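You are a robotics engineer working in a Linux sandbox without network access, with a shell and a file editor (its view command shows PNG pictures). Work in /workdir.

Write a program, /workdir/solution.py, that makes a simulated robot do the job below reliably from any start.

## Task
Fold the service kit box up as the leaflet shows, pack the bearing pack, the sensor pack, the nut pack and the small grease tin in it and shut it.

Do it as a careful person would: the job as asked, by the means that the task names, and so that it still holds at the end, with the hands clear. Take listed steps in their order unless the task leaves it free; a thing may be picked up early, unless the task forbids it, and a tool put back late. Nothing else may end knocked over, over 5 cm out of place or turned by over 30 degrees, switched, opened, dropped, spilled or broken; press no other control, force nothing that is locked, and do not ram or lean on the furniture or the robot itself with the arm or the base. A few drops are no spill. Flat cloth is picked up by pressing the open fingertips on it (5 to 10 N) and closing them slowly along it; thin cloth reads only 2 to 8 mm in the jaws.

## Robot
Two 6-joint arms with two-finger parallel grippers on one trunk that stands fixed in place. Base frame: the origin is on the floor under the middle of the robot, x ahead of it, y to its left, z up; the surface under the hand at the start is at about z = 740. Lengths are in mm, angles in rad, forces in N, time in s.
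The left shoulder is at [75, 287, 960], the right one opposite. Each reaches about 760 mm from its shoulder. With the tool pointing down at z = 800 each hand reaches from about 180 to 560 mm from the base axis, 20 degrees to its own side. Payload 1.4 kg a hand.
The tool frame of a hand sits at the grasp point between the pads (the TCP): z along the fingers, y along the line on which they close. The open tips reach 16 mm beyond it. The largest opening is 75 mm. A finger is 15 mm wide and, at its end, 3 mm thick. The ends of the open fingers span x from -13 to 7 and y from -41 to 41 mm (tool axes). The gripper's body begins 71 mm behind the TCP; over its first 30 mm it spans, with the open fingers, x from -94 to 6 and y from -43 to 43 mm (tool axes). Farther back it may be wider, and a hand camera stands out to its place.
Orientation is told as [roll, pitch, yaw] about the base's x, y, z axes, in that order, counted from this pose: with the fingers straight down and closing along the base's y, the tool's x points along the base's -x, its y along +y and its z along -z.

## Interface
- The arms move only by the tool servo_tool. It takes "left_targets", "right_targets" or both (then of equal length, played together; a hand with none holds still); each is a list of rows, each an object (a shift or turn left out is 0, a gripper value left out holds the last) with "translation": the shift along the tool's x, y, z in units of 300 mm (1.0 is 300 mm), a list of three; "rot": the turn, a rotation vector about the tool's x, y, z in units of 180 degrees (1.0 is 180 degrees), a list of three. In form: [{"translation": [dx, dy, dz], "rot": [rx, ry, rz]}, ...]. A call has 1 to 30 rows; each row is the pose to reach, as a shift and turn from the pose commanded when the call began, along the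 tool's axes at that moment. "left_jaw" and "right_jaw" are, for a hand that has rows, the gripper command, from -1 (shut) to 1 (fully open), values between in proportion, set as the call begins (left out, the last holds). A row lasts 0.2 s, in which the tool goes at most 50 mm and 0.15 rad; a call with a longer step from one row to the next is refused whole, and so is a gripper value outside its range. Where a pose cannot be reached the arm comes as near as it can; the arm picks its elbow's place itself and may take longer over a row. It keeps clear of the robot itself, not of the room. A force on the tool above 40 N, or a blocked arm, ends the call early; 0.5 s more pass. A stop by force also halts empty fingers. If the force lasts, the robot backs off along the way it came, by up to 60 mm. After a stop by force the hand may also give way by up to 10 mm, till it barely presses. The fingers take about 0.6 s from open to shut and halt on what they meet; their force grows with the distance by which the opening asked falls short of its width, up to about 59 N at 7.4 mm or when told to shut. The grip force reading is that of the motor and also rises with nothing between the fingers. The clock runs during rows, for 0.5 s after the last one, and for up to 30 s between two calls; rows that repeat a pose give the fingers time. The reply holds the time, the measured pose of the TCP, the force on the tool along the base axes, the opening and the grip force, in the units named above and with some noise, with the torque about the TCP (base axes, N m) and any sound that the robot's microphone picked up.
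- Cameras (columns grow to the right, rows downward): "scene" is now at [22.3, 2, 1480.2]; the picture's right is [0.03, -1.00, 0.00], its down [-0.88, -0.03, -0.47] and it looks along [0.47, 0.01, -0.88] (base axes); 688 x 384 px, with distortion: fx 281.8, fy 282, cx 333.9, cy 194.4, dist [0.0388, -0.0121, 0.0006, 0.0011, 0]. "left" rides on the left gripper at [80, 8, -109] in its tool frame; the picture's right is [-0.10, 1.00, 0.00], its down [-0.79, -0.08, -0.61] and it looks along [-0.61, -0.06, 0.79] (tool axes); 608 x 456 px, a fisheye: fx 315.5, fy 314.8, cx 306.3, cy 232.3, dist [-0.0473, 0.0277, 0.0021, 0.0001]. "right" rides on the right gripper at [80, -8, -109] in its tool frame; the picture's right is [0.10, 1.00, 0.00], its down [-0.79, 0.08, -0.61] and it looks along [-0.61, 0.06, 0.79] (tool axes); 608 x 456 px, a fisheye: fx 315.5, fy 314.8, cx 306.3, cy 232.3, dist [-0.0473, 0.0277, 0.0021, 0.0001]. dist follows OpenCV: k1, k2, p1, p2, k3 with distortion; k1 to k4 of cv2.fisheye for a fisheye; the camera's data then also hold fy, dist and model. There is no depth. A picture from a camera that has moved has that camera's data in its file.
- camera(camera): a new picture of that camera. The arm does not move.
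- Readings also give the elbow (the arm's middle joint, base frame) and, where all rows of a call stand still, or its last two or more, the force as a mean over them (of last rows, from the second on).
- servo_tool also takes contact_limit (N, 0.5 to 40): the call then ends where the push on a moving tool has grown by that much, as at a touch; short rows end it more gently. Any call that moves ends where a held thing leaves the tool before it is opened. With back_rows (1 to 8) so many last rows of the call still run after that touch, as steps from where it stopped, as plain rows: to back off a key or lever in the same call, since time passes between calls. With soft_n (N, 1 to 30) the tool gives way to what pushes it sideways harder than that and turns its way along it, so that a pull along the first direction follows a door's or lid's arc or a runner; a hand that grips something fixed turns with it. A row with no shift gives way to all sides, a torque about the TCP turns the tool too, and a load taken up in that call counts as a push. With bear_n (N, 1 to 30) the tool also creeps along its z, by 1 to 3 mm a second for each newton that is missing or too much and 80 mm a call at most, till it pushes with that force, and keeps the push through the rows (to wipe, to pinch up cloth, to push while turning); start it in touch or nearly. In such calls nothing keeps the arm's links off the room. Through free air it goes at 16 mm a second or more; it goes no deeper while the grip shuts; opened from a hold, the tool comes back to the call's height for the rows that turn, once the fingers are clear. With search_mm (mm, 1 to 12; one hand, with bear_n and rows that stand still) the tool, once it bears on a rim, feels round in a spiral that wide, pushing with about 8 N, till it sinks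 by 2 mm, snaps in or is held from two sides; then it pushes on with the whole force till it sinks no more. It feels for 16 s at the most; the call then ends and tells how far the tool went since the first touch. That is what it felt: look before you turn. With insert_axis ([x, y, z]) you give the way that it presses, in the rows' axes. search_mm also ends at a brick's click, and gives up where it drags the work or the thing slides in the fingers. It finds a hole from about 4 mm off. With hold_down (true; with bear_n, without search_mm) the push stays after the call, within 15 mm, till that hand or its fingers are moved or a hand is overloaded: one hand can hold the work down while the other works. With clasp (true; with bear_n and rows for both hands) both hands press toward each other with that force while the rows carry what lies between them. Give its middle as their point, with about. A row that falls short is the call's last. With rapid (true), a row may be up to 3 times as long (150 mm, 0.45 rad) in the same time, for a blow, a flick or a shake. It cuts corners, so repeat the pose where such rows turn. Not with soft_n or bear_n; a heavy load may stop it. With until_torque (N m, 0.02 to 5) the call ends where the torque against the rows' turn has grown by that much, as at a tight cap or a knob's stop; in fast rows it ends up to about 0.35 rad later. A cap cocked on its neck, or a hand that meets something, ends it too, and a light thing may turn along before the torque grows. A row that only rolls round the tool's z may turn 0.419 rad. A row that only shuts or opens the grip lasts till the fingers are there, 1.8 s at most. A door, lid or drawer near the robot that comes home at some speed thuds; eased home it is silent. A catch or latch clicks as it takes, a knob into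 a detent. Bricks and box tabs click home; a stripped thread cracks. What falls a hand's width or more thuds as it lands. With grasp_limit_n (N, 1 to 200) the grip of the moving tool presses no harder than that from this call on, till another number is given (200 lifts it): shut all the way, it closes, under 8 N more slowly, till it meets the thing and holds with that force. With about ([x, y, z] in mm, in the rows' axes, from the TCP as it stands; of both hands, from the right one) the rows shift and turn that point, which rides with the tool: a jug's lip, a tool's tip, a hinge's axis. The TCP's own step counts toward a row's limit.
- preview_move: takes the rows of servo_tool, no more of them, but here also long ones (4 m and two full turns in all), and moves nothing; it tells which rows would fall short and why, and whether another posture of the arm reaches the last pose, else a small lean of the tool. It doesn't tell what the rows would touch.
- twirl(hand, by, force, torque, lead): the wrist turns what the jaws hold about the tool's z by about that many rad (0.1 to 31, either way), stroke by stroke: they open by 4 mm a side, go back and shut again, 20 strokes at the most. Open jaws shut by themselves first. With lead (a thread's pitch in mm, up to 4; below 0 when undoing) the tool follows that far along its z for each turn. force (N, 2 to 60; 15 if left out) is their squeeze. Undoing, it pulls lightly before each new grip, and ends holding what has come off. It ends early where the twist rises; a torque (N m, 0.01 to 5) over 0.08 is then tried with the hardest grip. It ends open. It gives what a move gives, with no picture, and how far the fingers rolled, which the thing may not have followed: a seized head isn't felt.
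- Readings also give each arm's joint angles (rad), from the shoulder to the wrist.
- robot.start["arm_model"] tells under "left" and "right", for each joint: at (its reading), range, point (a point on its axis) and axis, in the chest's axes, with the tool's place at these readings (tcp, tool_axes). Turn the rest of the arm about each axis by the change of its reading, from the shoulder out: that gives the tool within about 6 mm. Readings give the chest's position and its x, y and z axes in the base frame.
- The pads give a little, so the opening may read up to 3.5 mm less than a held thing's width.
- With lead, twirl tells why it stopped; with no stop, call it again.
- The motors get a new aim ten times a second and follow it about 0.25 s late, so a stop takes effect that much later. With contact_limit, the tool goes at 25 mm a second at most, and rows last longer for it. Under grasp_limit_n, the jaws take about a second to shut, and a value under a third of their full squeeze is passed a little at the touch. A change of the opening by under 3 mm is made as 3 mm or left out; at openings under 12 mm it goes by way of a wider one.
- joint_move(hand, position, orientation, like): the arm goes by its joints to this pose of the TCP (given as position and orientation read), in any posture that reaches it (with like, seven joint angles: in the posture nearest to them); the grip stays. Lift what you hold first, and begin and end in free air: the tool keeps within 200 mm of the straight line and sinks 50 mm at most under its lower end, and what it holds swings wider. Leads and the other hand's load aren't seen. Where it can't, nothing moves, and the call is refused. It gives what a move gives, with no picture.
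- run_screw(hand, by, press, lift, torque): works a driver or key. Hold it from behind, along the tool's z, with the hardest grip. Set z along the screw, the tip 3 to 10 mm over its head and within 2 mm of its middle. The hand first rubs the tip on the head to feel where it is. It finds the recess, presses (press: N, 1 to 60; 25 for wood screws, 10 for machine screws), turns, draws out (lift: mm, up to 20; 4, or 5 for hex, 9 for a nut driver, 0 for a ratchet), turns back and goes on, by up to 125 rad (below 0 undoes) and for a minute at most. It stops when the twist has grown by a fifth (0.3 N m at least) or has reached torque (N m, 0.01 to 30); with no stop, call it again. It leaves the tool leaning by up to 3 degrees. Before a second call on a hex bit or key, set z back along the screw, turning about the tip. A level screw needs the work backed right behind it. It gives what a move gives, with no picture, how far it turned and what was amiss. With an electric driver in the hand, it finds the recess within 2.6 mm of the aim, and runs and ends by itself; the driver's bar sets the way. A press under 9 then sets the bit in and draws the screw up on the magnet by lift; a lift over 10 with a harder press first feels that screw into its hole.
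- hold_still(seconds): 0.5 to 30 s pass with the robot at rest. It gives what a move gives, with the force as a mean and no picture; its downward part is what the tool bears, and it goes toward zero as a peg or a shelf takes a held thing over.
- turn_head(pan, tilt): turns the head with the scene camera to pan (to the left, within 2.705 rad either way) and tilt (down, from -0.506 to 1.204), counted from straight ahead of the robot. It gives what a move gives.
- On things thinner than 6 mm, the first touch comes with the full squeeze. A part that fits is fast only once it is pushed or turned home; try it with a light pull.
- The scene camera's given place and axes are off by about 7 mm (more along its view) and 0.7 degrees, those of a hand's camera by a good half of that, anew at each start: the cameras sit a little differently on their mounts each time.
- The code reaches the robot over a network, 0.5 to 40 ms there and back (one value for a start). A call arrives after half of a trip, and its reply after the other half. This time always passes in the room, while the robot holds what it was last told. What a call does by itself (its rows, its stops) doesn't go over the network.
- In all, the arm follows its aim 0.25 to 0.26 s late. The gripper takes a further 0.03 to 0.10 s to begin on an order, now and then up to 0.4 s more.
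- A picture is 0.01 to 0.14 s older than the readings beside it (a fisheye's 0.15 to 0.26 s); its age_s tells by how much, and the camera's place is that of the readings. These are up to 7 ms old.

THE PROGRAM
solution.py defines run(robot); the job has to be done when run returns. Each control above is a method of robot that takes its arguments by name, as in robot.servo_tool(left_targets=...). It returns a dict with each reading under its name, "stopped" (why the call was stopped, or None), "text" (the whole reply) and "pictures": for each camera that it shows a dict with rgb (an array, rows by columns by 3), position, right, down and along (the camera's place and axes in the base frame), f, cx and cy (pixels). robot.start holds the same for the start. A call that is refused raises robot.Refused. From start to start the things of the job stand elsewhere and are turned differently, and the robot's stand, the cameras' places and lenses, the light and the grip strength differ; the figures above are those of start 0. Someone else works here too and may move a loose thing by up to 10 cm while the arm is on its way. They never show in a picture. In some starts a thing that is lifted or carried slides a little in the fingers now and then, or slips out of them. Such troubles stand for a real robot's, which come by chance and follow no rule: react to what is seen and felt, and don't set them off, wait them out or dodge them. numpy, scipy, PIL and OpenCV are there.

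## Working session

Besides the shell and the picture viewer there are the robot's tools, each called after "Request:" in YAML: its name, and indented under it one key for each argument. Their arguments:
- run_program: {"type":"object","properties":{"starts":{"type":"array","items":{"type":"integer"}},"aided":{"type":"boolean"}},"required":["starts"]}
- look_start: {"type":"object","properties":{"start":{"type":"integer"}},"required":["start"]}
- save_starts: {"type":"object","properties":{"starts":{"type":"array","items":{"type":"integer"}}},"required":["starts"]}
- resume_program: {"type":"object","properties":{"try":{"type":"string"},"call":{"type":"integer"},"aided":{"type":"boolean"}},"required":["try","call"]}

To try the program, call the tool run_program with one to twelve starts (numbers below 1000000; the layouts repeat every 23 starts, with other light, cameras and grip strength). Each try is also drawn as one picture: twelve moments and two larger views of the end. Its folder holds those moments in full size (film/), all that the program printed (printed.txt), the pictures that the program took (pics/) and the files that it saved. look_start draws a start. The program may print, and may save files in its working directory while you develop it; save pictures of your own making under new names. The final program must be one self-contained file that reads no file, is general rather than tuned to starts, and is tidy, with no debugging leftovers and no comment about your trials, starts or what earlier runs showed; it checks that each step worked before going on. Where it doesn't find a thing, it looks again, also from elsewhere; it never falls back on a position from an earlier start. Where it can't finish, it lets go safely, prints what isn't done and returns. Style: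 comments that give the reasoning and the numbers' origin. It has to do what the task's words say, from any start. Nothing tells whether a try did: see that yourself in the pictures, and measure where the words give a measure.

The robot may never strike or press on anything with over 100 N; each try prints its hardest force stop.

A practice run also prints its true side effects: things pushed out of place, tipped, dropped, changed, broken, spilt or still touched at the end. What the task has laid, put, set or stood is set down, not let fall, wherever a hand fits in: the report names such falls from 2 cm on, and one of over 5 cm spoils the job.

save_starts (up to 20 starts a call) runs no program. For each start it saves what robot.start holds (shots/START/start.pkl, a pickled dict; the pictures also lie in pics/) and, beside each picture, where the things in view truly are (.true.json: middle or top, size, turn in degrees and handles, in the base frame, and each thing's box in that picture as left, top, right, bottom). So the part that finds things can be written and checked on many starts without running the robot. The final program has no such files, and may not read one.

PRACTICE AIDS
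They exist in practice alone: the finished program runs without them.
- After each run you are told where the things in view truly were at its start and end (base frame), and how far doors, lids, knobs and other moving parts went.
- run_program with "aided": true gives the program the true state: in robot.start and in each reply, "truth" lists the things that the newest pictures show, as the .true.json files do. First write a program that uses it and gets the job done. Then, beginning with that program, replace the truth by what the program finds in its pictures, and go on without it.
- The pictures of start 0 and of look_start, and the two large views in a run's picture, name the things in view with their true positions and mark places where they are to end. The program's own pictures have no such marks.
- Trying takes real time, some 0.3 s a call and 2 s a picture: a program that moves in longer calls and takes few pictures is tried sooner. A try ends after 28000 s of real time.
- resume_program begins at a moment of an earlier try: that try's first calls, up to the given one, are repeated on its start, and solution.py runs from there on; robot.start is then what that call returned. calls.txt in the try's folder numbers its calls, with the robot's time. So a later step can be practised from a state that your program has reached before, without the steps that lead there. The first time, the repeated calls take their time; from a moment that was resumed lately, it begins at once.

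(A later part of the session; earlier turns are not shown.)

```bash
cd /workdir && wc -l src/*.py && cat src/c_arms.py src/d_space.py
```

```text
   281 src/a_geom.py
   117 src/b_box.py
   175 src/c_arms.py
   267 src/d_space.py
   116 src/e1_picture.py
   216 src/e2_belief.py
    98 src/e3_things.py
   221 src/e4_eyes.py
   121 src/f2_carry.py
   587 src/f_fold.py
   401 src/g_job.py
  2600 total


# ---------------------------------------------------------------- moving the arms
# The joints are springs with friction. To exert a force, the aim is set off by the joints' give under it,
# and to get where it is told, each joint is aimed beyond its goal by the play that friction leaves.

STIFFNESS = np.array([80, 80, 80, 10, 10, 10.0])               # N m / rad, from lag against force readings
PLAY = np.array([0.004, 0.009, 0.008, 0.006, 0.004, 0.006])     # rad, from lag in free air
AIM_LOW, AIM_HIGH = Q_LOW - (0, 0, 0.1, 0, 0, 0) + 0.005, Q_HIGH - 0.005
ROW_TIME = 0.2


class Key:
    """A pose of a hand, with the force that it is to exert at a point of the tool."""

    def __init__(self, pose, force=(0, 0, 0), point=(0, 0, TIP)):
        self.pose, self.force, self.point = pose, np.asarray(force, float), np.asarray(point, float)

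    def pushing(self, force):
        return Key(self.pose, force, self.point)

    def shifted(self, shift):
        return Key(frame(shift) @ self.pose, (0, 0, 0), self.point)


def key_at(base, place, R, point=(0, 0, TIP), force=(0, 0, 0)):
    """The key that has a point of the tool at a place; place, R and force are in the frame `base`."""
    return Key(base @ frame(np.asarray(place, float) - R @ point, R), turn(base, force), point)


def short_rows(paths):
    """The poses that follow the first one of each path, with more between them where needed: a row may be 50 mm and 0.15 rad long."""
    rows = {hand: [] for hand in paths}
    for legs in zip(*(zip(poses, poses[1:]) for poses in paths.values())):
        count = int((np.array([separation(a, b) for a, b in legs]) / (48, 0.145)).max()) + 1
        for hand, (a, b) in zip(paths, legs):
            rows[hand] += [blend(a, b, (i + 1) / count) for i in range(count)]
    return rows


class Arms:
    def __init__(self, robot, errors):
        self.robot, self.errors, self.reply = robot, errors, robot.start
        self.carrying, self.clicks = False, 0
        self.command, self.goal, self.play, self.trim, self.key = {}, {}, {}, {}, {}
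        self.jaw = {hand: self.opening(hand) for hand in HANDS}
        for hand in HANDS:
            self.restart(hand)

    def restart(self, hand, command=None):
        """Go on from where the hand stands. After a call that ended early, that is the robot's command, too."""
        self.command[hand] = read_pose(self.reply, hand) if command is None else command
        self.goal[hand], self.play[hand], self.trim[hand] = self.joints(hand), np.zeros(6), np.zeros(6)
        self.key[hand] = Key(self.pose(hand))

    def joints(self, hand):
        return solve(hand, read_pose(self.reply, hand))[0]

    def pose(self, hand):
        return true_pose(hand, self.joints(hand), self.errors(hand))

    def opening(self, hand):
        return self.reply[hand + "_opening"]

    def joints_for(self, hand, pose):
        return motor_angles(hand, pose, self.errors(hand))

    def aim(self, hand):
        """The key that the hand was last led to, by what is now known of the arm's errors."""
        return Key(true_pose(hand, self.goal[hand], self.errors(hand)), self.key[hand].force, self.key[hand].point)

    def move(self, speed=80, spin=40, jaws=None, grip=None, rest=1, **paths):
        """Lead hands through lists of keys, in step, at so many mm and degrees a second."""
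        paths = {hand: [self.aim(hand)] + (keys if isinstance(keys, list) else [keys]) for hand, keys in paths.items()}
        rows = {hand: [] for hand in paths}
        for i in range(max(len(keys) for keys in paths.values()) - 1):
            legs = {hand: (keys[min(i, len(keys) - 1)], keys[min(i + 1, len(keys) - 1)]) for hand, keys in paths.items()}
            count = 1
            for a, b in legs.values():
                way = np.linalg.norm(apply(a.pose, b.point) - apply(b.pose, b.point))
                angle = np.degrees(separation(a.pose, b.pose)[1])
                # Forces change by 4 N a row at most, so that nothing is struck.
                count = max(count, way / (speed * ROW_TIME), angle / (spin * ROW_TIME), np.linalg.norm(a.force - b.force) / 4)
            for hand, (a, b) in legs.items():
                for s in np.linspace(0, 1, int(np.ceil(count)) + 1)[1:]:
                    q, room = self.joints_for(hand, blend(a.pose, b.pose, s, b.point))
                    if room < 0:
                        raise Trouble(f"a pose is out of the {hand} arm's reach")
                    torques = (1 - s) * joint_torques(hand, q, a.force, a.point) + s * joint_torques(hand, q, b.force, b.point)
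                    rows[hand].append((q, torques / STIFFNESS + self.trim[hand]))
        for hand, keys in paths.items():
            self.key[hand] = keys[-1]
        return self.play_rows(rows, jaws, grip, rest)

    def lag(self, hand):
        key = self.key[hand]
        return apply(key.pose, key.point) - apply(self.pose(hand), key.point)

    def settle(self, hand, tries=3):
        """Aim past the key by what the hand lags behind it, so that it gets there against friction and light loads."""
        for _ in range(tries):
            lag, force = np.linalg.norm(self.lag(hand)), self.reply[hand + "_contact_force"]
            # A fingertip that stands on the table has got as near as it can.
            if lag < (8 if force[2] > 8 else 1):
                break
            # More would wind the arm up like a spring, to strike whatever lies behind when the hand slips off.
            if np.linalg.norm(force) > 16:
                raise Trouble(f"the {hand} hand is held up")
            # What the play can take of it is undone when the joint turns back; the rest stays.
            offset = self.play[hand] + 0.8 * (self.goal[hand] - self.joints(hand))
            self.play[hand] = np.clip(offset, -PLAY, PLAY)
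            self.trim[hand] = np.clip(self.trim[hand] + offset - self.play[hand], -10 * PLAY - 0.03, 10 * PLAY + 0.03)
            self.move(**{hand: self.key[hand]})

    def move_joints(self, hand, path, jaws=None):
        """Go through free air along a line of joint angles."""
        rows = []
        for a, b in zip([self.goal[hand]] + path[:-1], path):
            count = int(max(abs(b - a).max() / 0.1, separation(forward(hand, a), forward(hand, b))[0] / 32)) + 1
            rows += [(a + (b - a) * s, np.zeros(6)) for s in np.linspace(0, 1, count + 1)[1:]]
        self.key[hand], self.trim[hand] = Key(true_pose(hand, path[-1], self.errors(hand))), np.zeros(6)
        return self.play_rows({hand: rows}, jaws, None, 2)

    def play_rows(self, rows, jaws, grip, rest):
        """Send rows of (joint angles, give); True if they ran to their end."""
        aims = {hand: [self.command[hand]] for hand in rows}
        for hand, steps in rows.items():
            for q, give in steps + steps[-1:] * rest:
                self.play[hand] = np.clip(self.play[hand] + 3 * (q - self.goal[hand]), -PLAY, PLAY)
                self.goal[hand] = q
                aims[hand].append(forward(hand, np.clip(q + self.play[hand] + give, AIM_LOW, AIM_HIGH)))
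        extras = {} if grip is None else {"grasp_limit_n": grip}
        for hand, opening in (jaws or {}).items():
            extras[hand + "_jaw"], self.jaw[hand] = min(opening / 37.5 - 1, 1.0), opening
        aims = short_rows(aims)
        while any(aims.values()):
            for hand, poses in aims.items():
                steps = [inverse(self.command[hand]) @ T for T in poses[:30]]
                extras[hand + "_targets"] = [{"translation": (T[:3, 3] / 300).tolist(), "rot": (rotvec(T[:3, :3]) / np.pi).tolist()}
                                             for T in steps]
            try:
                self.take(self.robot.servo_tool(**extras))
            except self.robot.Refused as refusal:
                for hand in aims:
                    self.restart(hand, self.command[hand])
                raise Trouble(f"a move was refused: {refusal}") from None
            for hand, poses in aims.items():
                self.command[hand] = poses[:30][-1]
            extras, stop = {}, self.reply["stopped"] or ""
            if "left the tool" in stop and not self.carrying:
                # Card slides in the fingers by design. The stop has let both arms go slack: take up their forces and go on.
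                row = re.search(r"row (\d+)", stop)
                row = max(int(row.group(1)) - 1, 0) if row else len(steps) - 1
                count = len(aims[hand])
                for hand in HANDS:
                    poses = aims.get(hand, [self.command[hand]] * count)[row:]
                    self.command[hand] = read_pose(self.reply, hand)
                    aims[hand] = [blend(self.command[hand], poses[0], s) for s in (0, 0.25, 0.5, 0.75)] + poses
                aims = short_rows(aims)
            elif stop or any("reach" in name for name in self.reply):
                print("STOP", stop, [self.reply[k] for k in self.reply if "reach" in k])  # DEV
                for hand in HANDS if stop else rows:
                    self.restart(hand)
                return False
            else:
                aims = {hand: poses[30:] for hand, poses in aims.items()}
        return True

    def take(self, reply):
        self.reply = reply
        self.clicks += str(reply.get("heard")).count("click")
        if reply.get("heard"): print("heard", reply["heard"])  # DEV

    def wait(self, seconds):
        self.take(self.robot.hold_still(seconds=seconds))


# ---------------------------------------------------------------- keeping clear

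class Step:
    """A key of a hand, with its opening, the box as it then is, and the panels that its fingers may touch.

    The hand gets there at `speed` (mm/s) and `spin` (degrees/s), and stays for `hold` seconds. With `grip` (N) the
    fingers shut on the way; `opening` then is the width that they are expected to stop at. Along the two directions
    of `steer`, ahead and aside, the key's force is only a guess, to be corrected by where the hand gets to, and at
    once if it lags by more than `slack` (mm).
    An `exact` step is corrected till the hand is there; at one that `weighs`, the force is read, and what it has in
    excess is taken off the next steps' pressing.
    """

    def __init__(self, key, opening, box, touching=(), speed=60, spin=35, grip=None, hold=0, steer=None, slack=np.inf, exact=False, weighs=False):
        self.key, self.opening, self.box, self.touching = key, opening, box, list(touching)
        self.speed, self.spin, self.grip, self.hold = speed, spin, grip, hold
        self.steer, self.slack, self.exact, self.weighs = steer, slack, exact, weighs

    def runs_into(self, other):
        """Whether the next step may follow in the same move."""
        return (not (self.hold or self.exact or self.weighs) and other.steer is None and (self.grip or other.opening == self.opening)
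                and (other.speed, other.spin, other.grip) == (self.speed, self.spin, self.grip))


def drawn_out(step, way, box=None):
    """The step that has the fingers drawn back along their length."""
    return Step(step.key.shifted(-way * step.key.pose[:3, 2]), step.opening, box or step.box)


def self_clearance(balls, other):
    """The gap beyond what the robot itself insists on: 30 mm to its trunk, 22 between the hands, 62 between the links."""
    least = trunk_gap(balls) - 30
    if other is None:
        return least
    return min(least, ball_gap(*(b + (b > 30) * (0, 0, 0, 20) for b in (balls, other))) - 22)


class Space:
    def __init__(self, arms, eyes):
        self.arms, self.eyes = arms, eyes
        self.grip = dict.fromkeys(HANDS, 200)
        self.chance = np.random.default_rng(0)

    def body(self, hand):
        return arm_balls(hand, self.arms.goal[hand], self.arms.opening(hand))

    def clearance(self, hand, q, pose, opening, box, touching=(), other=None):
        """The least gap between an arm and all else, beyond the margin that each thing needs."""
        balls = arm_balls(hand, q, opening)
        least = self_clearance(balls, other)
        tool = hand_balls(hand, opening)
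        balls[:len(tool)] = place_balls(pose, tool)
        fingers = 2 * len(FINGER)
        gaps = np.vstack([box.gaps(balls), balls[:, 2] - balls[:, 3] - TABLE, self.eyes.other_gaps(balls)])
        gaps[np.append(among(touching), ["table" in touching, False]), :len(tool) if "body" in touching else fingers] = np.inf
        return min(least, gaps[:, :fingers].min() - 2, gaps[:, fingers:].min() - 8)

    def postures(self, hand, key):
        """The motor angles for a key, those that are aimed at to get its force, and the room to the limits."""
        q, room = self.arms.joints_for(hand, key.pose)
        if room < 0 or not key.force.any():
            return q, q, room
        aim = q + joint_torques(hand, q, key.force, key.point) / STIFFNESS
        return q, aim, min(room, joint_room(aim) + 0.04, 0.5 - abs(aim - q).max())

    def ease(self, hand, steps, other=None, at_least=0):
        """How comfortably a hand can do these steps: 0 just about, 45 at best; None if worse than at_least."""
        joints, reach, clear = [], 25, 20
        for step in steps:
            q, aim, room = self.postures(hand, step.key)
            reach = min(reach, 100 * room - 4)
            if reach < 0 or reach + clear < at_least or (joints and abs(q - joints[-1][0]).max() > 2):
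                return None
            joints.append((q, aim))
        for (q, aim), step in zip(joints, steps):
            clear = min(clear, self.clearance(hand, q, step.key.pose, step.opening, step.box, step.touching, other))
            if aim is not q:
                # The robot judges its own body's safety by the aim.
                clear = min(clear, self_clearance(arm_balls(hand, aim, step.opening), other))
            if clear < 0 or reach + clear < at_least:
                return None
        return reach + clear

    def choose(self, hand, options, plan, other=None, merit=-np.inf):
        """Of the options (cost, arguments of plan), the best one's steps, arguments and merit; None if none has this merit."""
        best = None
        for cost, arguments in sorted(options, key=lambda option: option[0]):
            if 45 - cost <= merit:
                break
            steps = plan(*arguments)
            ease = self.ease(hand, steps, other, merit + cost)
            if ease is not None:
                merit = ease - cost
                best = steps, arguments, merit
        return best

    def swept(self, hand, steps):
        return np.vstack([arm_balls(hand, q, step.opening) for step in steps
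                          for q in self.postures(hand, step.key)[:1 + step.key.force.any()]])

    def route(self, hand, goal, opening):
        """Joint angles that lead clear of everything to the goal: straight, or by two trees that grow together."""
        start, other, errors = self.arms.goal[hand], self.body(OTHER[hand]), self.eyes.errors(hand)

        def gap(q):
            return self.clearance(hand, q, true_pose(hand, q, errors), opening, self.eyes.box, (), other)

        ends = [(q, gap(q)) for q in (start, goal)]

        def free(a, b):
            for s in self.chance.permutation(np.linspace(0, 1, int(abs(b - a).max() / 0.04) + 2)):
                q = a + (b - a) * s
                # The margin is 15 mm, but grows from what the two ends have: quickly, if such a way is to be found.
                if gap(q) < min(15, *(clear - 2 + (60 if attempt < 60 else 15) * abs(q - end).max() for end, clear in ends)):
                    return False
            return True

        trees = [[start]], [[goal]]
        for attempt in range(400):
            first, second = trees[attempt % 2], trees[1 - attempt % 2]
            if attempt:
                lift = self.chance.uniform(0, 0.5) * np.array([0, -1, 0, 1, 0, 0])
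                q = first[0][0] + (second[0][0] - first[0][0]) * self.chance.uniform(0, 0.6) + lift
                q = np.clip(q + self.chance.normal(0, 0.05 + attempt / 400, 6), Q_LOW + 0.05, Q_HIGH - 0.05)
                branch = min(first, key=lambda path: np.linalg.norm(path[-1] - q))
                if not free(branch[-1], q):
                    continue
                first.append(branch + [q])
            for branch in sorted(second, key=lambda path: np.linalg.norm(path[-1] - first[-1][-1]))[:2]:
                if free(first[-1][-1], branch[-1]):
                    path = (first[-1] + branch[::-1])[::-1 if attempt % 2 else 1]
                    short = [0]
                    while short[-1] < len(path) - 1:
                        short.append(next(i for i in range(len(path) - 1, 0, -1)
                                          if i == short[-1] + 1 or free(path[short[-1]], path[i])))
                    return [path[i] for i in short[1:]]
        raise Trouble(f"the {hand} arm finds no free way")

    def travel(self, hand, pose, opening):
        """Take a hand through free air to a pose."""
        for _ in range(3):
            goal, room = self.arms.joints_for(hand, pose)
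            if room < 0:
                raise Trouble(f"a pose is out of the {hand} arm's reach")
            path = self.route(hand, goal, max(opening, self.arms.opening(hand)))
            if self.arms.move_joints(hand, path, {hand: opening} if opening != self.arms.jaw[hand] else None):
                return
        raise Trouble(f"the {hand} arm is stopped on its way")

    def approach(self, hand, plan, arguments):
        """Go to where a plan begins and look: gives its steps for the box as the hand's own camera sees it."""
        before = self.eyes.box
        first = plan(before, *arguments)[0]
        self.travel(hand, first.key.pose, first.opening)
        self.confirm(hand, before.base)
        if max(abs(before.angles[name] - self.eyes.box.angles[name]) for name in CREASES) > 15:
            raise Trouble("the box is not folded as it was")
        steps = plan(self.eyes.box, *arguments)
        steps[0].exact = True
        return steps

    def finds_box(self, hand, base):
        """Look with a hand's camera; True if the box is still about there."""
        self.eyes.glance(hand)
        if self.eyes.lost:
            # Seen from close by, one panel that is off its angle can spoil the whole fit.
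            self.eyes.glance("scene")
        shift, angle = separation(base, self.eyes.box.base)
        return not self.eyes.lost and shift < 15 and angle < 0.1

    def confirm(self, hand, base):
        if not self.finds_box(hand, base):
            raise Trouble("the box is not where it was")

    def withdraw(self, hand, way=55):
        """Stop pressing, let go, and draw the fingers out along their length, or else upward."""
        key = self.arms.aim(hand).pushing((0, 0, 0))
        holds = self.arms.jaw[hand] < self.arms.opening(hand) - 1.5
        self.arms.move(jaws={hand: min(self.arms.opening(hand) + 16, 75)} if holds else None, rest=4 if holds else 0, **{hand: key})
        for shift in (-way * key.pose[:3, 2], way * UP, way * unit(shoulder(hand) + 300 * UP - key.pose[:3, 3])):
            if self.arms.joints_for(hand, key.shifted(shift).pose)[1] > 0.02:
                return self.arms.move(**{hand: key.shifted(shift)})

    def perform(self, hand, steps):
        """Do steps, as many as may be in one move; True if none was stopped."""
        keys, extra, excess = [], np.zeros(2), 0.0
        for step, following in zip(steps, steps[1:] + [None]):
            if step.steer is not None:
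                extra = self.steer(hand, step, extra)
                continue
            keys.append(step.key.pushing(step.key.force + UP * np.clip(-step.key.force[2], 0, excess)))
            jaw = 0 if step.grip else step.opening
            grip = step.grip or 200              # 200 N lifts the limit
            changes = abs(jaw - self.arms.jaw[hand]) > 1 or grip != self.grip[hand]
            if VERBOSE: following = None  # DEV
            if not changes and following and step.runs_into(following):
                continue
            self.grip[hand] = grip
            if not self.arms.move(step.speed, step.spin, {hand: jaw} if changes else None, grip if changes else None,
                                  (7 if step.grip else 3) if changes else 1, **{hand: keys}):
                return False
            keys = []
            if VERBOSE: self.eyes.note(f"step {steps.index(step)}", hand)  # DEV
            if step.weighs:
                # In a stiff posture a few mm of error make many newtons. The reading's friction accounts for 3 N.
                excess = np.clip(self.arms.reply[hand + "_contact_force"][2] + step.key.force[2] - 3, 0, 16)
                if excess: print(f"excess {excess:.0f}")  # DEV
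            if step.exact:
                self.arms.settle(hand)
                if VERBOSE: self.eyes.note("exact", hand)  # DEV
            if step.hold:
                self.arms.wait(step.hold)
                self.eyes.note("held", hand)  # DEV
        return True

    def steer(self, hand, step, extra):
        """Push with the step's force and `extra` newtons more, ahead and aside; return the extra for the next step."""
        key, ways = step.key, np.array(step.steer)
        guess = key.force @ ways[0]
        for pause in [0] + ([step.hold / 3] * 3 if step.hold else [0] * 5):
            self.arms.move(step.speed, step.spin, rest=1 + int(pause / ROW_TIME), **{hand: key.pushing(key.force + extra @ ways)})
            lag = ways @ self.arms.lag(hand)
            give = [1000 * (joint_torques(hand, self.arms.goal[hand], way, key.point) ** 2 / STIFFNESS).sum() for way in ways]
            if len(VERBOSE) > 1: self.eyes.note(f"steer {guess:.1f} {extra.round(1)} lag {lag.round(1)} give {np.round(give, 1)}", hand)  # DEV
            extra = np.clip(extra + 0.7 * lag / np.maximum(give, 1), (-guess, 0), (guess + 2, 3))
            if lag.max() < step.slack and not step.hold:
                break
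        # Too little is soon made good, but too much would fling the hand over the panel's edge.
        return np.minimum(extra, 0.4 * extra)

    def view(self, hand, target, wanted):
        """Bring a hand's camera to look at a point along about this direction; False if it cannot."""
        lens, now = self.eyes.belief.mount[hand][:3, 3], self.arms.pose(hand)
        gaze = unit((-0.35, 0, 0.94))          # in the tool's frame: just above the fingers in the picture

        def plan(R, distance):
            return [Step(Key(frame(target - R @ (lens + distance * gaze), R)), 75, self.eyes.box)]

        options = [(np.degrees(np.arccos(np.clip(R @ gaze @ unit(wanted), -1, 1))) / 1.5 + 4 * separation(now, frame(R=R))[1] + (distance - 290) / 12,
                    (R, distance)) for _, R in leanings(np.eye(4), UP, 0) for distance in (290, 370, 470)]
        choice = self.choose(hand, options, plan)
        if choice is not None:
            self.make_room(hand, choice[0])
            self.travel(hand, choice[0][0].key.pose, 75)
        return choice is not None

    def make_room(self, hand, steps):
        if self_clearance(self.body(OTHER[hand]), self.swept(hand, steps)) < 15:
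            self.park(OTHER[hand])

    def park(self, hand):
        """Out to its own side, where it hides nothing from the head's camera and leaves the other arm room."""
        self.travel(hand, true_pose(hand, np.array([-0.6, 0.3, 1.45, 1.35, 1.55, 0]), self.eyes.errors(hand)), self.arms.jaw[hand])


def leanings(base, towards, tilt):
    """Tool orientations with their cost; free of cost is leaning the fingers by `tilt` degrees along `towards`."""
    wanted = unit(towards) * sin(tilt) - UP * cos(tilt)
    options = []
    for lean, count in ((0, 1), (15, 6), (30, 12), (45, 12)):
        for around in np.arange(count) * 360 / count:
            z = np.array([sin(lean) * cos(around), sin(lean) * sin(around), -cos(lean)])
            cost = np.degrees(np.arccos(np.clip(z @ wanted, -1, 1))) / 3
            options += [(cost, base[:3, :3] @ axes(z, (cos(roll), sin(roll), 0))) for roll in range(0, 360, 45)]
    return options
```

```bash
cd /workdir && cat src/f2_carry.py src/g_job.py
```

```text
# ---------------------------------------------------------------- carrying the items

LOWERING = 5                       # so many of put_plan's steps come after the item is over its place
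OVER_WALLS = 80                    # 26 mm more than their height, for the arm's sag and an item that tilts in the fingers
ITEM_GRIP = 12                     # N: several times an item's weight, and gentle on a carton
# Two rows of two in the box's frame, each good for any item laid lengthwise: the fingers find room between the rows
# and at the walls. Each item has its own first choice, and they are packed in the task's order, the far ones first.
SLOTS = {"bearing pack": (39, 34), "sensor pack": (39, -22), "nut pack": (-39, 34), "small grease tin": (-39, -22)}


def grasps(item):
    """Ways to hold an item by two opposite sides, with their cost: the key in the item's frame, the width between
    the pads, and the turn that the closing pads give to a pack that they meet askew."""
    ways = []
    for yaw in range(0, 360, 30 if item.round else 90):
        width = item.width if yaw % 180 == 0 else item.length
        # Leaning outward lengthens the reach; at 51 degrees the camera is just above the table.
        for lean in (0, -15, 15, -30, -44, -51) if width < 68 else ():
            R = rz(np.radians(yaw)) @ axes(-UP, (0, 1, 0)) @ ry(np.radians(lean))
            ahead = 7 * sin(abs(lean)) / cos(lean)
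            for short in (0, 7, 16)[:1 if lean > -30 else 2 if item.round else 3]:
                tip = rz(np.radians(yaw))[:, 1] * np.sign(lean) * (ahead - short) + UP * (2 + 6 * sin(abs(lean)) + 4 * (lean < -50))
                ways += [(abs(lean) / 3 + short + (width - item.width) + 2 * abs(skew), (key_at(np.eye(4), tip, R), width, frame(R=rz(np.radians(skew)))))
                         for skew in ((0, -16, 16) if width < item.length else (0,))]
    return ways


def pick_plan(box, pose, grasp, width, skew):
    key, wide = Key(pose @ skew @ grasp.pose), min(width + 24, 75)
    touching = ["table"] + [name for name in PANELS if box.lies_flat(name)]
    # Close to the trunk the hand comes in from ahead, or its wrist would meet the plate that the arms stand on.
    way = np.array([np.clip(300 - pose[0, 3], 0, 40) / 75, 0, 1])
    steps = [Step(key.shifted(shift), wide, box, touching, exact=not shift.any()) for shift in (75 * way, 22 * UP, 0 * UP)]
    return steps + [Step(key, width, box, touching, grip=ITEM_GRIP)]


def put_plan(box, pose, grasp, width, skew, goal):
    """Carry it low, and high only where a wall is to be crossed: what slips out should not fall far."""
    touching = ["table"] + [name for name in PANELS if box.lies_flat(name)]
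    way = [blend(pose @ skew, goal, s) for s in np.linspace(0, 1, int(separation(pose, goal)[0] / 35) + 2)]
    near = box.gaps(np.array([(*T[:2, 3], TABLE + 35, 75) for T in way]))[~among(touching)].min(0, initial=1) < 0
    over = np.where(np.convolve(near, (1, 1, 0))[1:-1] > 0, OVER_WALLS, ITEM_HEIGHT + 8)
    yielding = touching + ["back ear+", "back ear-"]

    def step(T, height, press=0, **manner):
        key = Key(raised(T @ grasp.pose, height), (0, 0, -press))
        return Step(key, width, box, touching if height > 10 else yielding, grip=ITEM_GRIP, **manner)

    steps = [step(T, height, speed=90, spin=45) for T, height in zip(way, over)]
    steps += [step(goal, 0.8 * over[-1], exact=True), step(goal, 6), step(goal, -1, 3, speed=20)]
    steps += [Step(step(goal, height).key, width + 9, box, yielding) for height in (0, 0.8 * over[-1] + 35)]
    return steps


def rakes(item, eyes, hand):
    """Options for drawing an item toward a shoulder: the tool's orientation, a way on which the item meets nothing,
    the item's half length along it, and by how much the fingertips reach beyond its far edge."""
    outward, room, options = unit((item.pose[:3, 3] - shoulder(hand)) * (1, 1, 0)), distance_to(footprint(eyes.box)), []
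    for swerve in (0, -25, 25, -50, 50, -75, 75):
        way = -rz(np.radians(swerve)) @ outward
        slant = abs(way @ item.pose[:3, :2]) + 1e-6
        half = item.width / 2 if item.round else min(item.width / 2 / slant[0], item.length / 2 / slant[1])
        later = frame(30 * way) @ item.pose
        rim = apply(later, item.rim(0))
        if min(on_map(image, rim).min() for image in (room, eyes.from_edge, eyes.to_leaflet)) > 3 and free_of(item, later, eyes.items.values(), 3):
            options += [(40 * (1 + way @ outward) + lean / 6 + cost, (axes(outward * sin(lean) - UP * cos(lean), UP) @ rz(np.radians(roll)), way, half, over))
                        for lean in (15, 30, 45, 55, 62, 68) for roll in range(0, 360, 45) for cost, over in ((0, 15), (15, 8), (60, -6))]
    return options


def rake_plan(box, pose, R, way, half, over):
    """Shut fingers lie on an item's far edge and draw it along. Where they only reach its top, they have to press
    harder to cling. The stroke is such that they would still be 18 mm from its near edge, where it tips, if it stayed."""
    stroke, press = min(over + 2 * half - 18, 45), 3 if over > 0 else 9
    height = np.clip(ITEM_HEIGHT + 2 - over * R[2, 2] / (R[:, 2] @ way - 1e-3), 10, ITEM_HEIGHT + 2)
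    key = key_at(np.eye(4), pose[:3, 3] + height * UP - (half + over) * way, R)
    steps = [Step(key.shifted(z * UP), 0, box, exact=z < 20) for z in (70, 12)]
    # The table's friction is 0.6 of what presses on it.
    steps += [Step(key.shifted(way * far).pushing(down * (0.6 * pull * way - UP)), 0, box, ["table"], speed=15)
              for far, down, pull in ((0, press, 0), (stroke, press, 1), (stroke, press, 0), (stroke, 0, 0))]
    return steps + [Step(key.shifted(way * stroke + 70 * UP), 0, box)]


def free_of(item, pose, others, margin):
    rim = np.column_stack([apply(pose, item.rim(0)), np.zeros(24)])
    return all(other.gaps(rim).min() > margin for other in others if other is not item and other.pose is not None)


def slots(item, eyes, cramped):
    """Places in the box, with their cost: the free slots; if need be, wherever else there is room, or on top of a pack."""
    def free(spots):
        goals = [(cost, eyes.box.base @ frame((*spot, CARD), rz(np.radians(yaw))))
                 for cost, spot in spots for yaw in (range(0, 360, 30) if item.round else (90, 270))]
        return [goal for goal in goals if free_of(item, goal[1], eyes.items.values(), 4)]

    goals = free((cost + 6 * (name != item.name), np.add(slot, shift)) for name, slot in SLOTS.items()
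                 for cost, shift in ((0, (0, 0)), (12, (0, 5)), (12, (0, -5))))
    if cramped or not goals:
        goals += free((25, (x, y)) for x in np.linspace(-1, 1, 5) * (77 - item.length / 2) for y in (-28, -12, 6, 22, 38))
        goals += [(50, raised(other.pose, ITEM_HEIGHT + 2) @ frame(R=rz(yaw))) for other in eyes.items.values()
                  for yaw in (0, np.pi) if other.packed and not other.round]
    return goals


def spare_places(item, eyes, room):
    """Places on the table within easy reach, with their cost; `room` maps the distance from where the box will be."""
    goals = []
    for spot in MAP[::5, ::5].reshape(-1, 2):
        reach = min(np.linalg.norm(spot - shoulder(hand)[:2]) for hand in HANDS)
        way = np.linalg.norm(spot - item.pose[:2, 3])
        if 230 < reach < 590 and 40 < way < 450 and min(on_map(image, [spot])[0] for image in (room, eyes.from_edge)) > 20:
            for yaw in np.radians((0, 90)):
                pose = on_table(*spot, yaw)
                rim = apply(pose, item.rim(0))
                margin = min(on_map(room, rim).min() + 15, on_map(eyes.from_edge, rim).min(), on_map(eyes.to_leaflet, rim).min() - 40)
                if margin > 15 and free_of(item, pose, eyes.items.values(), 25):
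                    cost = way / 25 + max(reach - 480, 0) / 8 + max(35 - margin, 0) / 2
                    goals += [(cost, pose), (cost, pose @ frame(R=rz(np.pi)))]
    return sorted(goals, key=lambda goal: goal[0])[:60]


# ---------------------------------------------------------------- the job

# Where the box may be put for a work: y and yaw (degrees), the best first. Worked out from the arms' reach and
# joint limits, so that one place serves as many works in a row as can be.
FAR_SIDE = [(70, 26), (120, 25), (60, 35), (160, 20), (0, 20), (160, 35)]
FRONT = [(55, -12), (45, -22), (20, -10), (20, -22), (65, -24), (0, 0), (60, -34), (-20, -10)]
FAR_WING = [(30, 20), (0, 28), (60, 28), (0, 10), (30, 38)]
NEAR_WING = [(20, -10), (0, 0), (0, -20), (40, 10)]
BACK = [(30, 10), (90, 15), (110, 5)]
LID = [(30, 10), (30, 20), (0, 0), (80, 0), (30, -15)]
PACKING = [(-40, -10), (0, 0), (-80, -10), (80, 10), (140, 10)]
ELSEWHERE = [(y, yaw) for yaw in (0, 15, -15, 32, -32) for y in (0, 70, -50, 140)]
ENOUGH = 5                         # the merit from which a work is done where the box lies


class Job:
    def __init__(self, robot):
        self.robot, self.eyes = robot, Eyes(robot)
        self.arms = self.eyes.arms
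        self.space = Space(self.arms, self.eyes)
        self.surveyed = self.locked = self.seated = False
        self.attempts = Counter()

    def count(self, what, most):
        self.attempts[what] += 1
        if self.attempts[what] > most:
            raise Defeat(f"the {what} has not worked")

    def varied(self, options, failed):
        """After a failure the costs are jumbled, so that another of the good ways gets its turn."""
        return [(cost + self.space.chance.uniform(0, 12 * failed), arguments) for cost, arguments in options]

    def clear_view(self):
        for hand in HANDS:
            self.space.park(hand)

    def find_blank(self):
        self.clear_view()
        for pan, tilt in ((0.12, 1.1), (0.4, 1.0), (-0.3, 1.0), (0.1, 0.8)):
            self.arms.take(self.robot.turn_head(pan=pan, tilt=tilt))
            if self.eyes.survey():
                break
        else:
            raise Defeat("the flat box is not to be seen")
        # Two views from each hand teach the filter most of that arm's errors.
        for hand in HANDS:
            for wanted in ((0.4, 0, -1), (-0.3, 0.5 * SIGN[hand], -1)):
                if self.space.view(hand, self.eyes.box.base[:3, 3], wanted):
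                    self.eyes.glance(hand)
            self.space.park(hand)
        self.eyes.map_table(self.eyes.glance("scene"))
        self.surveyed = True

    def find_item(self, item):
        """Look for an item with the head, and then with the hands: where it was, and all over the table."""
        eyes, last, item.pose = self.eyes, item.pose, None
        self.clear_view()
        if eyes.find_items(eyes.glance("scene"), [item]):
            return
        spots = [last[:3, 3]] if last is not None else []
        spots += [eyes.box.base[:3, 3]] * self.locked + [(x, y, TABLE) for y in (-120, -330, 100, 330) for x in (380, 600)]
        for spot in spots:
            hand = "right" if spot[1] < 50 else "left"
            if self.space.view(hand, np.array(spot), (0.3, 0, -1)) and eyes.find_items(eyes.glance(hand), [item]):
                return
        raise Defeat(f"the {item.name} is not to be found")

    def inspect(self, *cameras):
        """Look at the box till its place and the angles of the creases last worked on are clear."""
        eyes = self.eyes
        for camera in cameras:
            eyes.glance(camera)
        if eyes.doubts or eyes.lost:
            eyes.glance("scene")
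        for turn_number in range(4):
            if eyes.lost:
                self.clear_view()
                eyes.glance("scene")
            if not eyes.doubts and not eyes.lost:
                return
            C = eyes.box.crease(next(iter(eyes.doubts), "front"))
            hand = OTHER[cameras[-1]] if turn_number % 2 else cameras[-1]
            way = C[:3, 1] * np.sign(C[:3, 1] @ (C[:3, 3] - shoulder(hand))) * (1, 1, 0)
            if self.space.view(hand, C[:3, 3], (way if turn_number < 2 else -0.3 * way) - UP):
                eyes.glance(hand)
        eyes.doubts.clear()

    def assign(self, work, box, at_least=-np.inf):
        """How a work is best done: merit, hand, its arguments, and those of the other hand's hold; None if it cannot be."""
        space, plan = self.space, partial(work.plan, box)
        failed = self.attempts[str(work)] > 0 and not isinstance(work, Drag)
        options = dict.fromkeys(HANDS, self.varied(work.options(self.eyes, box), failed))
        choices = {hand: space.choose(hand, options[hand], plan, None, at_least) for hand in HANDS}
        for _ in range(8):
            hand = max(HANDS, key=lambda hand: choices[hand][2] if choices[hand] else -np.inf)
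            if choices[hand] is None:
                break
            steps, arguments, merit = choices[hand]
            if work.spots is None:
                return merit, hand, arguments, None
            holds, meanwhile = work.holds(self.eyes, box, steps, OTHER[hand])
            hold = space.choose(OTHER[hand], holds, partial(work.hold_plan, box), space.swept(hand, meanwhile))
            if hold is not None:
                return merit, hand, arguments, hold[1]
            options[hand] = [option for option in options[hand] if option[1] is not arguments]
            choices[hand] = space.choose(hand, options[hand], plan, None, at_least)
        return None

    def carry_out(self, work, merit, hand, arguments, hold):
        space, eyes, other = self.space, self.eyes, OTHER[hand]
        print(f"== {work}: {hand} {merit:.0f}", [(a if isinstance(a, str) else round(a)) if np.isscalar(a) else (a[:, 2] if a.ndim > 1 else a).round(1).tolist() for a in arguments], hold and hold[0], f"call {self.robot.n}")  # DEV
        self.count(str(work), 24 if isinstance(work, Drag) else 12)
        before, begun = eyes.box, False
        try:
            if hold is None:
                space.make_room(hand, work.plan(before, *arguments))
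            else:
                space.make_room(other, work.hold_plan(before, *hold))
                space.perform(other, space.approach(other, work.hold_plan, hold))
            steps, begun = space.approach(hand, work.plan, arguments), True
            if not work.act(space, hand, steps):
                raise Trouble("the hand was stopped")
        except Trouble as trouble:
            print(f"{work}: {trouble}")
            space.withdraw(hand)
        if hold is not None:
            space.withdraw(other, 80)          # from the floor to well above the walls
        if begun:
            eyes.expect(work.outcome(before), steps[-1].box.base if isinstance(work, Drag) else None)
        self.locked, self.seated = self.locked or work.locked, self.seated or work.seated
        self.inspect(*((hand,) if hold is None else (other, hand)))
        for item in eyes.items.values():
            if item.packed:
                item.pose = eyes.box.base @ inverse(before.base) @ item.pose

    def place_for(self, good_places, judge, merit=-np.inf):
        """A place for the box at which `judge` finds a way of more than this merit; None if there is none."""
        eyes, best, tried, patience = self.eyes, None, set(), time.process_time() + 300
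        # The arms are cramped nearer than x = 405: the box goes there only to keep off the leaflet.
        for places, nearest in product((good_places, ELSEWHERE), (405, 370, 335)):
            for y, yaw in places:
                x = eyes.inside_edge(nearest, y, 100)
                if (best is None or merit < 2 * ENOUGH) and (x, y, yaw) not in tried and time.process_time() < patience:
                    tried.add((x, y, yaw))
                    goal = on_table(x, y, np.radians(yaw))
                    with eyes.without(*eyes.items.values()):
                        choice = eyes.spares_leaflet(way_to(eyes.box, goal)) and judge(eyes.box.but(base=goal), merit)
                    if choice:
                        merit, best = choice[0], goal
        return best

    def move_box(self, goal):
        eyes = self.eyes
        taken = np.any([footprint(box) for box in way_to(eyes.box, goal)], 0)
        if not self.locked:
            # The flat front's corners, 203 mm from the floor's middle, will swing about all the places in FRONT.
            taken |= np.hypot(MAP[..., 0] - goal[0, 3], np.minimum(MAP[..., 1] - FRONT[0][0], 0)) < 203
        room = distance_to(taken) - 20
        for item in eyes.items.values():
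            if item.pose is None:
                self.find_item(item)
        for item in sorted(eyes.items.values(), key=lambda item: item.pose[1, 3]):
            while not item.packed and on_map(room, apply(item.pose, item.rim(0))).min() < -8:
                self.put_aside(item, room)
        for _ in range(4):
            drag = Drag(goal)
            choice = self.assign(drag, eyes.box)
            if choice is None:
                raise Defeat("the box cannot be moved to where the arms reach it")
            self.carry_out(drag, *choice)
            shift, angle = separation(goal, eyes.box.base)
            if shift < 12 and angle < 0.08:
                return

    def advance(self, works):
        """Do the one of these works that suits best as the box lies, or else move the box for the first."""
        box, placing = self.eyes.box, f"placing for the {works[0]}"
        choices = [(self.assign(work, box), work) for work in works]
        choice, work = max(choices, key=lambda entry: entry[0][0] if entry[0] else -np.inf)
        merit = choice[0] if choice else -np.inf
        if max(box.angles[side] for side in SIDES) < 55:
            # As yet there is no wall to drag it by. Its near side is best reached well inside the table's edge.
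            if merit < 4 * self.attempts[str(work)] and self.attempts[placing] < 8:
                slide = Slide(on_table(self.eyes.inside_edge(420, 160, 205), 160, 0 if box.base[0, 0] > 0 else np.pi))
                stroke = self.assign(slide, box)
                if stroke is not None:
                    self.attempts[placing] += 1
                    return self.carry_out(slide, *stroke)
        elif merit < ENOUGH * max(2 * self.attempts[str(work)] - 1, 1) and self.attempts[placing] < 4:
            # The oftener a work has failed, the more is a better place worth the move.
            place = self.place_for(works[0].places, partial(self.assign, works[0]), merit + ENOUGH)
            if place is not None:
                self.attempts[placing] += 1
                return self.move_box(place)
        if choice is None:
            raise Defeat(f"the arms have no way to do the {works[0]}")
        self.carry_out(work, *choice)

    def folds_left(self):
        """The works that may come next, by the leaflet's steps and the angles that the creases have kept."""
        angle = self.eyes.box.angles

        def upright(name, least, places):
            # At 17 degrees an edge is well enough off the table for a finger to push it; 12 may do.
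            if angle[name] < (17 if self.attempts[str(Pinch(name))] < 2 else 12):
                return [Pinch(name, places)]
            return [] if angle[name] >= least else [Sweep(name, places)]

        def ear(name, places):
            return [Twist(name, places)] * int(angle[name] < 70)

        def wing(name, places):
            # A wing that leans out by 12 degrees lands on its side wall; most come to within 5.
            return upright(name, 85 if self.attempts[str(Sweep(name))] < 3 else 81, places)

        if not self.locked:
            # The ears of a side that leans out by 15 degrees stand so high that the inner wall jams on them.
            sides = [work for end in "+-" if max(angle["front ear" + end], angle["back ear" + end]) < 30
                     for work in upright("side" + end, 77, FAR_SIDE)]
            # The inner wall's edge is got off the table before the front ears stand in the gripper's way. A finger
            # needs it 8 degrees up, but so small an angle may be read up to 10 degrees too high.
            least = 8 if max(angle["front ear+"], angle["front ear-"]) > 30 else max(21 - self.attempts[str(Pinch("top"))], 15)
            edge = [Pinch("top", FAR_SIDE)] * int(angle["front"] + angle["top"] + angle["inner"] < least)
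            ears = ear("back ear+", FAR_SIDE) + (edge or ear("front ear-", FAR_SIDE) + ear("front ear+", FRONT)) + ear("back ear-", FRONT)
            return sides or ears or [Roll("inner wall", FRONT) if angle["front"] > 27 else Sweep("front", FRONT)]
        if not self.seated:
            return [Seat("inner wall", FRONT)]
        # Once items lie on the floor, it can hardly be held down for more folding.
        if angle["flap"] > 55 or any(item.packed for item in self.eyes.items.values()):
            return []
        if angle["back"] > 13:
            return [Bend("flap", LID)]
        # The wings and the flap can only be got off the table while the lid still lies on it.
        edges = wing("wing-", NEAR_WING) + upright("flap", 13, LID) + wing("wing+", FAR_WING)
        return edges or ear("back ear+", FAR_SIDE) + ear("back ear-", FRONT) or [Lift("back", BACK)]

    def choose_carry(self, item, pose, goals, box, merit=-np.inf):
        """The best way to move an item from a pose to one of the goals: merit, hand, grasp and goal; None if none has this merit."""
        space, best = self.space, None
        options = self.varied(grasps(item), self.attempts[f"carrying of the {item.name}"] > 2)
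        with self.eyes.without(item):
            picks = [(space.ease(hand, pick_plan(box, pose, *grasp)), cost, hand, grasp) for hand in HANDS for cost, grasp in options]
            tried = Counter()
            for ease, cost, hand, grasp in sorted((pick for pick in picks if pick[0] is not None), key=lambda pick: pick[1] - pick[0]):
                # Grasps of the same lean and width lead to the same poses at the goals: two of each kind are enough.
                kind = hand, round(grasp[0].pose[2, 0], 2), grasp[1]
                tried[kind] += 1
                if ease - cost > merit and tried[kind] <= 2:
                    put = space.choose(hand, [(extra + cost, (goal,)) for extra, goal in goals], partial(put_plan, box, pose, *grasp), None, merit)
                    if put is not None:
                        merit = min(put[2], ease - cost)
                        best = merit, hand, grasp, put[1][0]
        return best

    def sight(self, item, hand, steps):
        """Go to where these steps begin and look at an item from there; True if it still lies about where it did."""
        before = item.pose
        self.space.make_room(hand, steps)
        self.space.travel(hand, steps[0].key.pose, steps[0].opening)
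        self.follow(item, hand)
        item.pose = item.turned_like(before)
        shift, angle = separation(before, item.pose)
        return shift < 25 and angle < 0.35 and np.allclose(self.arms.key[hand].pose, steps[0].key.pose, atol=5)

    def follow(self, item, hand):
        if not self.eyes.find_items(self.eyes.glance(hand), [item], 150):
            self.find_item(item)

    def carry(self, item, goals):
        """Try to take an item to the best of these places; False if none is within reach as it lies."""
        space, eyes, arms = self.space, self.eyes, self.arms
        choice = self.choose_carry(item, item.pose, goals, eyes.box)
        if choice is None:
            return False
        self.count(f"carrying of the {item.name}", 10)
        _, hand, grasp, goal = choice
        print(f"== carry {item.name}: {hand} z {grasp[0].pose[:3, 2].round(2)} {item.pose[:2, 3]} -> {goal[:3, 3]} call {self.robot.n}")  # DEV
        planned_for = eyes.box.base
        try:
            if not self.sight(item, hand, pick_plan(eyes.box, item.pose, *grasp) + put_plan(eyes.box, item.pose, *grasp, goal)):
                return True
            arms.carrying = space.perform(hand, pick_plan(eyes.box, item.pose, *grasp))
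            eyes.note("grasp", hand)  # DEV
            if not arms.carrying or abs(arms.opening(hand) - grasp[1]) > 7 or not space.perform(hand, put_plan(eyes.box, item.pose, *grasp, goal)[:-LOWERING]):
                raise Trouble("it is not held")
            if goal[2, 3] > TABLE and space.finds_box(hand, planned_for):
                goal = eyes.box.base @ inverse(planned_for) @ goal
            elif goal[2, 3] > TABLE:
                # The box has been moved meanwhile: the item goes back, at its present height, to where it lay.
                arms.move(**{hand: Key(raised(item.pose @ grasp[0].pose, OVER_WALLS))})
                goal = item.pose
            if not space.perform(hand, put_plan(eyes.box, item.pose, *grasp, goal)[-LOWERING:]):
                raise Trouble("it is not set down")
            item.pose = goal
        except Trouble as trouble:
            print(f"{item.name}: {trouble}")
            space.withdraw(hand, 90)
        arms.carrying = False
        self.follow(item, hand)
        return True

    def rake(self, item):
        """Draw an item nearer that lies too far away to be grasped."""
        space, eyes = self.space, self.eyes
        self.count(f"fetching of the {item.name}", 14)
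        options = {hand: self.varied(rakes(item, eyes, hand), self.attempts[f"fetching of the {item.name}"] > 4) for hand in HANDS}
        plan = partial(rake_plan, eyes.box, item.pose)
        with eyes.without(item):
            choices = [(space.choose(hand, options[hand], plan), hand) for hand in HANDS]
        choice, hand = max(choices, key=lambda entry: entry[0][2] if entry[0] else -np.inf)
        if choice is None:
            # Something else may have been taken for it.
            self.count(f"reaching for the {item.name}", 2)
            return self.find_item(item)
        print(f"== rake {item.name}: {hand} {choice[2]:.0f} {choice[1][0].T[[0, 2]].round(2).tolist()} {item.pose[:2, 3]} by {choice[1][1]} over {choice[1][3]} call {self.robot.n}")  # DEV
        if self.sight(item, hand, choice[0]):
            space.perform(hand, rake_plan(eyes.box, item.pose, *choice[1]))
            self.follow(item, hand)

    def put_aside(self, item, room):
        if not self.carry(item, spare_places(item, self.eyes, room)):
            self.rake(item)

    def pack(self, item):
        eyes, pose = self.eyes, item.pose
        if pose is None:
            return self.find_item(item)
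        goals = slots(item, eyes, self.attempts[item.name] >= 2)
        if self.carry(item, goals):
            return

        def judge(box, merit):
            return self.choose_carry(item, pose, [(cost, box.base @ inverse(eyes.box.base) @ goal) for cost, goal in goals], box, merit)

        # A grasp that reaches beyond 560 mm is too slanted for the box, and the item is brought nearer. Else the box is.
        near = min(np.linalg.norm((pose[:3, 3] - shoulder(hand))[:2]) for hand in HANDS) < 560
        self.attempts[item.name] += near
        place = self.place_for(PACKING, judge) if near and self.attempts[item.name] < 5 else None
        if place is None:
            return self.put_aside(item, distance_to(footprint(eyes.box)) - 40)
        self.move_box(place)

    def is_shut(self):
        angle = self.eyes.box.angles
        # Only its flap, jammed inside the front wall, keeps the lid down: without that it springs back by 60 degrees.
        return angle["back"] > 80 and angle["back"] + angle["lid"] > 174

    def next_step(self):
        """Do the next thing that the scene calls for; False when there is none left."""
        loose = [self.eyes.items[name] for name in SLOTS if not self.eyes.items[name].packed]
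        if not self.surveyed:
            self.find_blank()
        elif self.eyes.lost:
            self.count("finding of the box", 6)
            self.inspect(HANDS[self.attempts["finding of the box"] % 2])
        elif self.is_shut() and not loose:
            self.clear_view()
            return False
        elif self.folds_left():
            self.advance(self.folds_left())
        elif loose:
            self.pack(loose[0])
        else:
            self.advance([Shut("lid", LID)])
        return True

    def let_go(self):
        for hand in HANDS:
            with suppress(Trouble):
                self.space.withdraw(hand)
        self.arms.carrying = False

    def undone(self):
        tasks = ["folding the box"] * (not self.locked or bool(self.folds_left()))
        tasks += [f"packing the {name}" for name, item in self.eyes.items.items() if not item.packed]
        return tasks + ["shutting the lid"] * (not self.is_shut())

    def run(self):
        while True:
            try:
                if not self.next_step():
                    return
            except Trouble as trouble:
                # Trouble between two works, on an arm's way: both hands back off before the next try.
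                print(trouble)
                self.count("moving of the arms", 15)
                self.let_go()


def run(robot):
    job = Job(robot)
    try:
        job.run()
        print("The box is folded, packed and shut.")
    except Defeat as defeat:
        job.let_go()
        with suppress(Trouble):
            job.clear_view()
        print(f"Stopped, as {defeat}. Not done: {', '.join(job.undone()) or 'parking the arms'}.")
```

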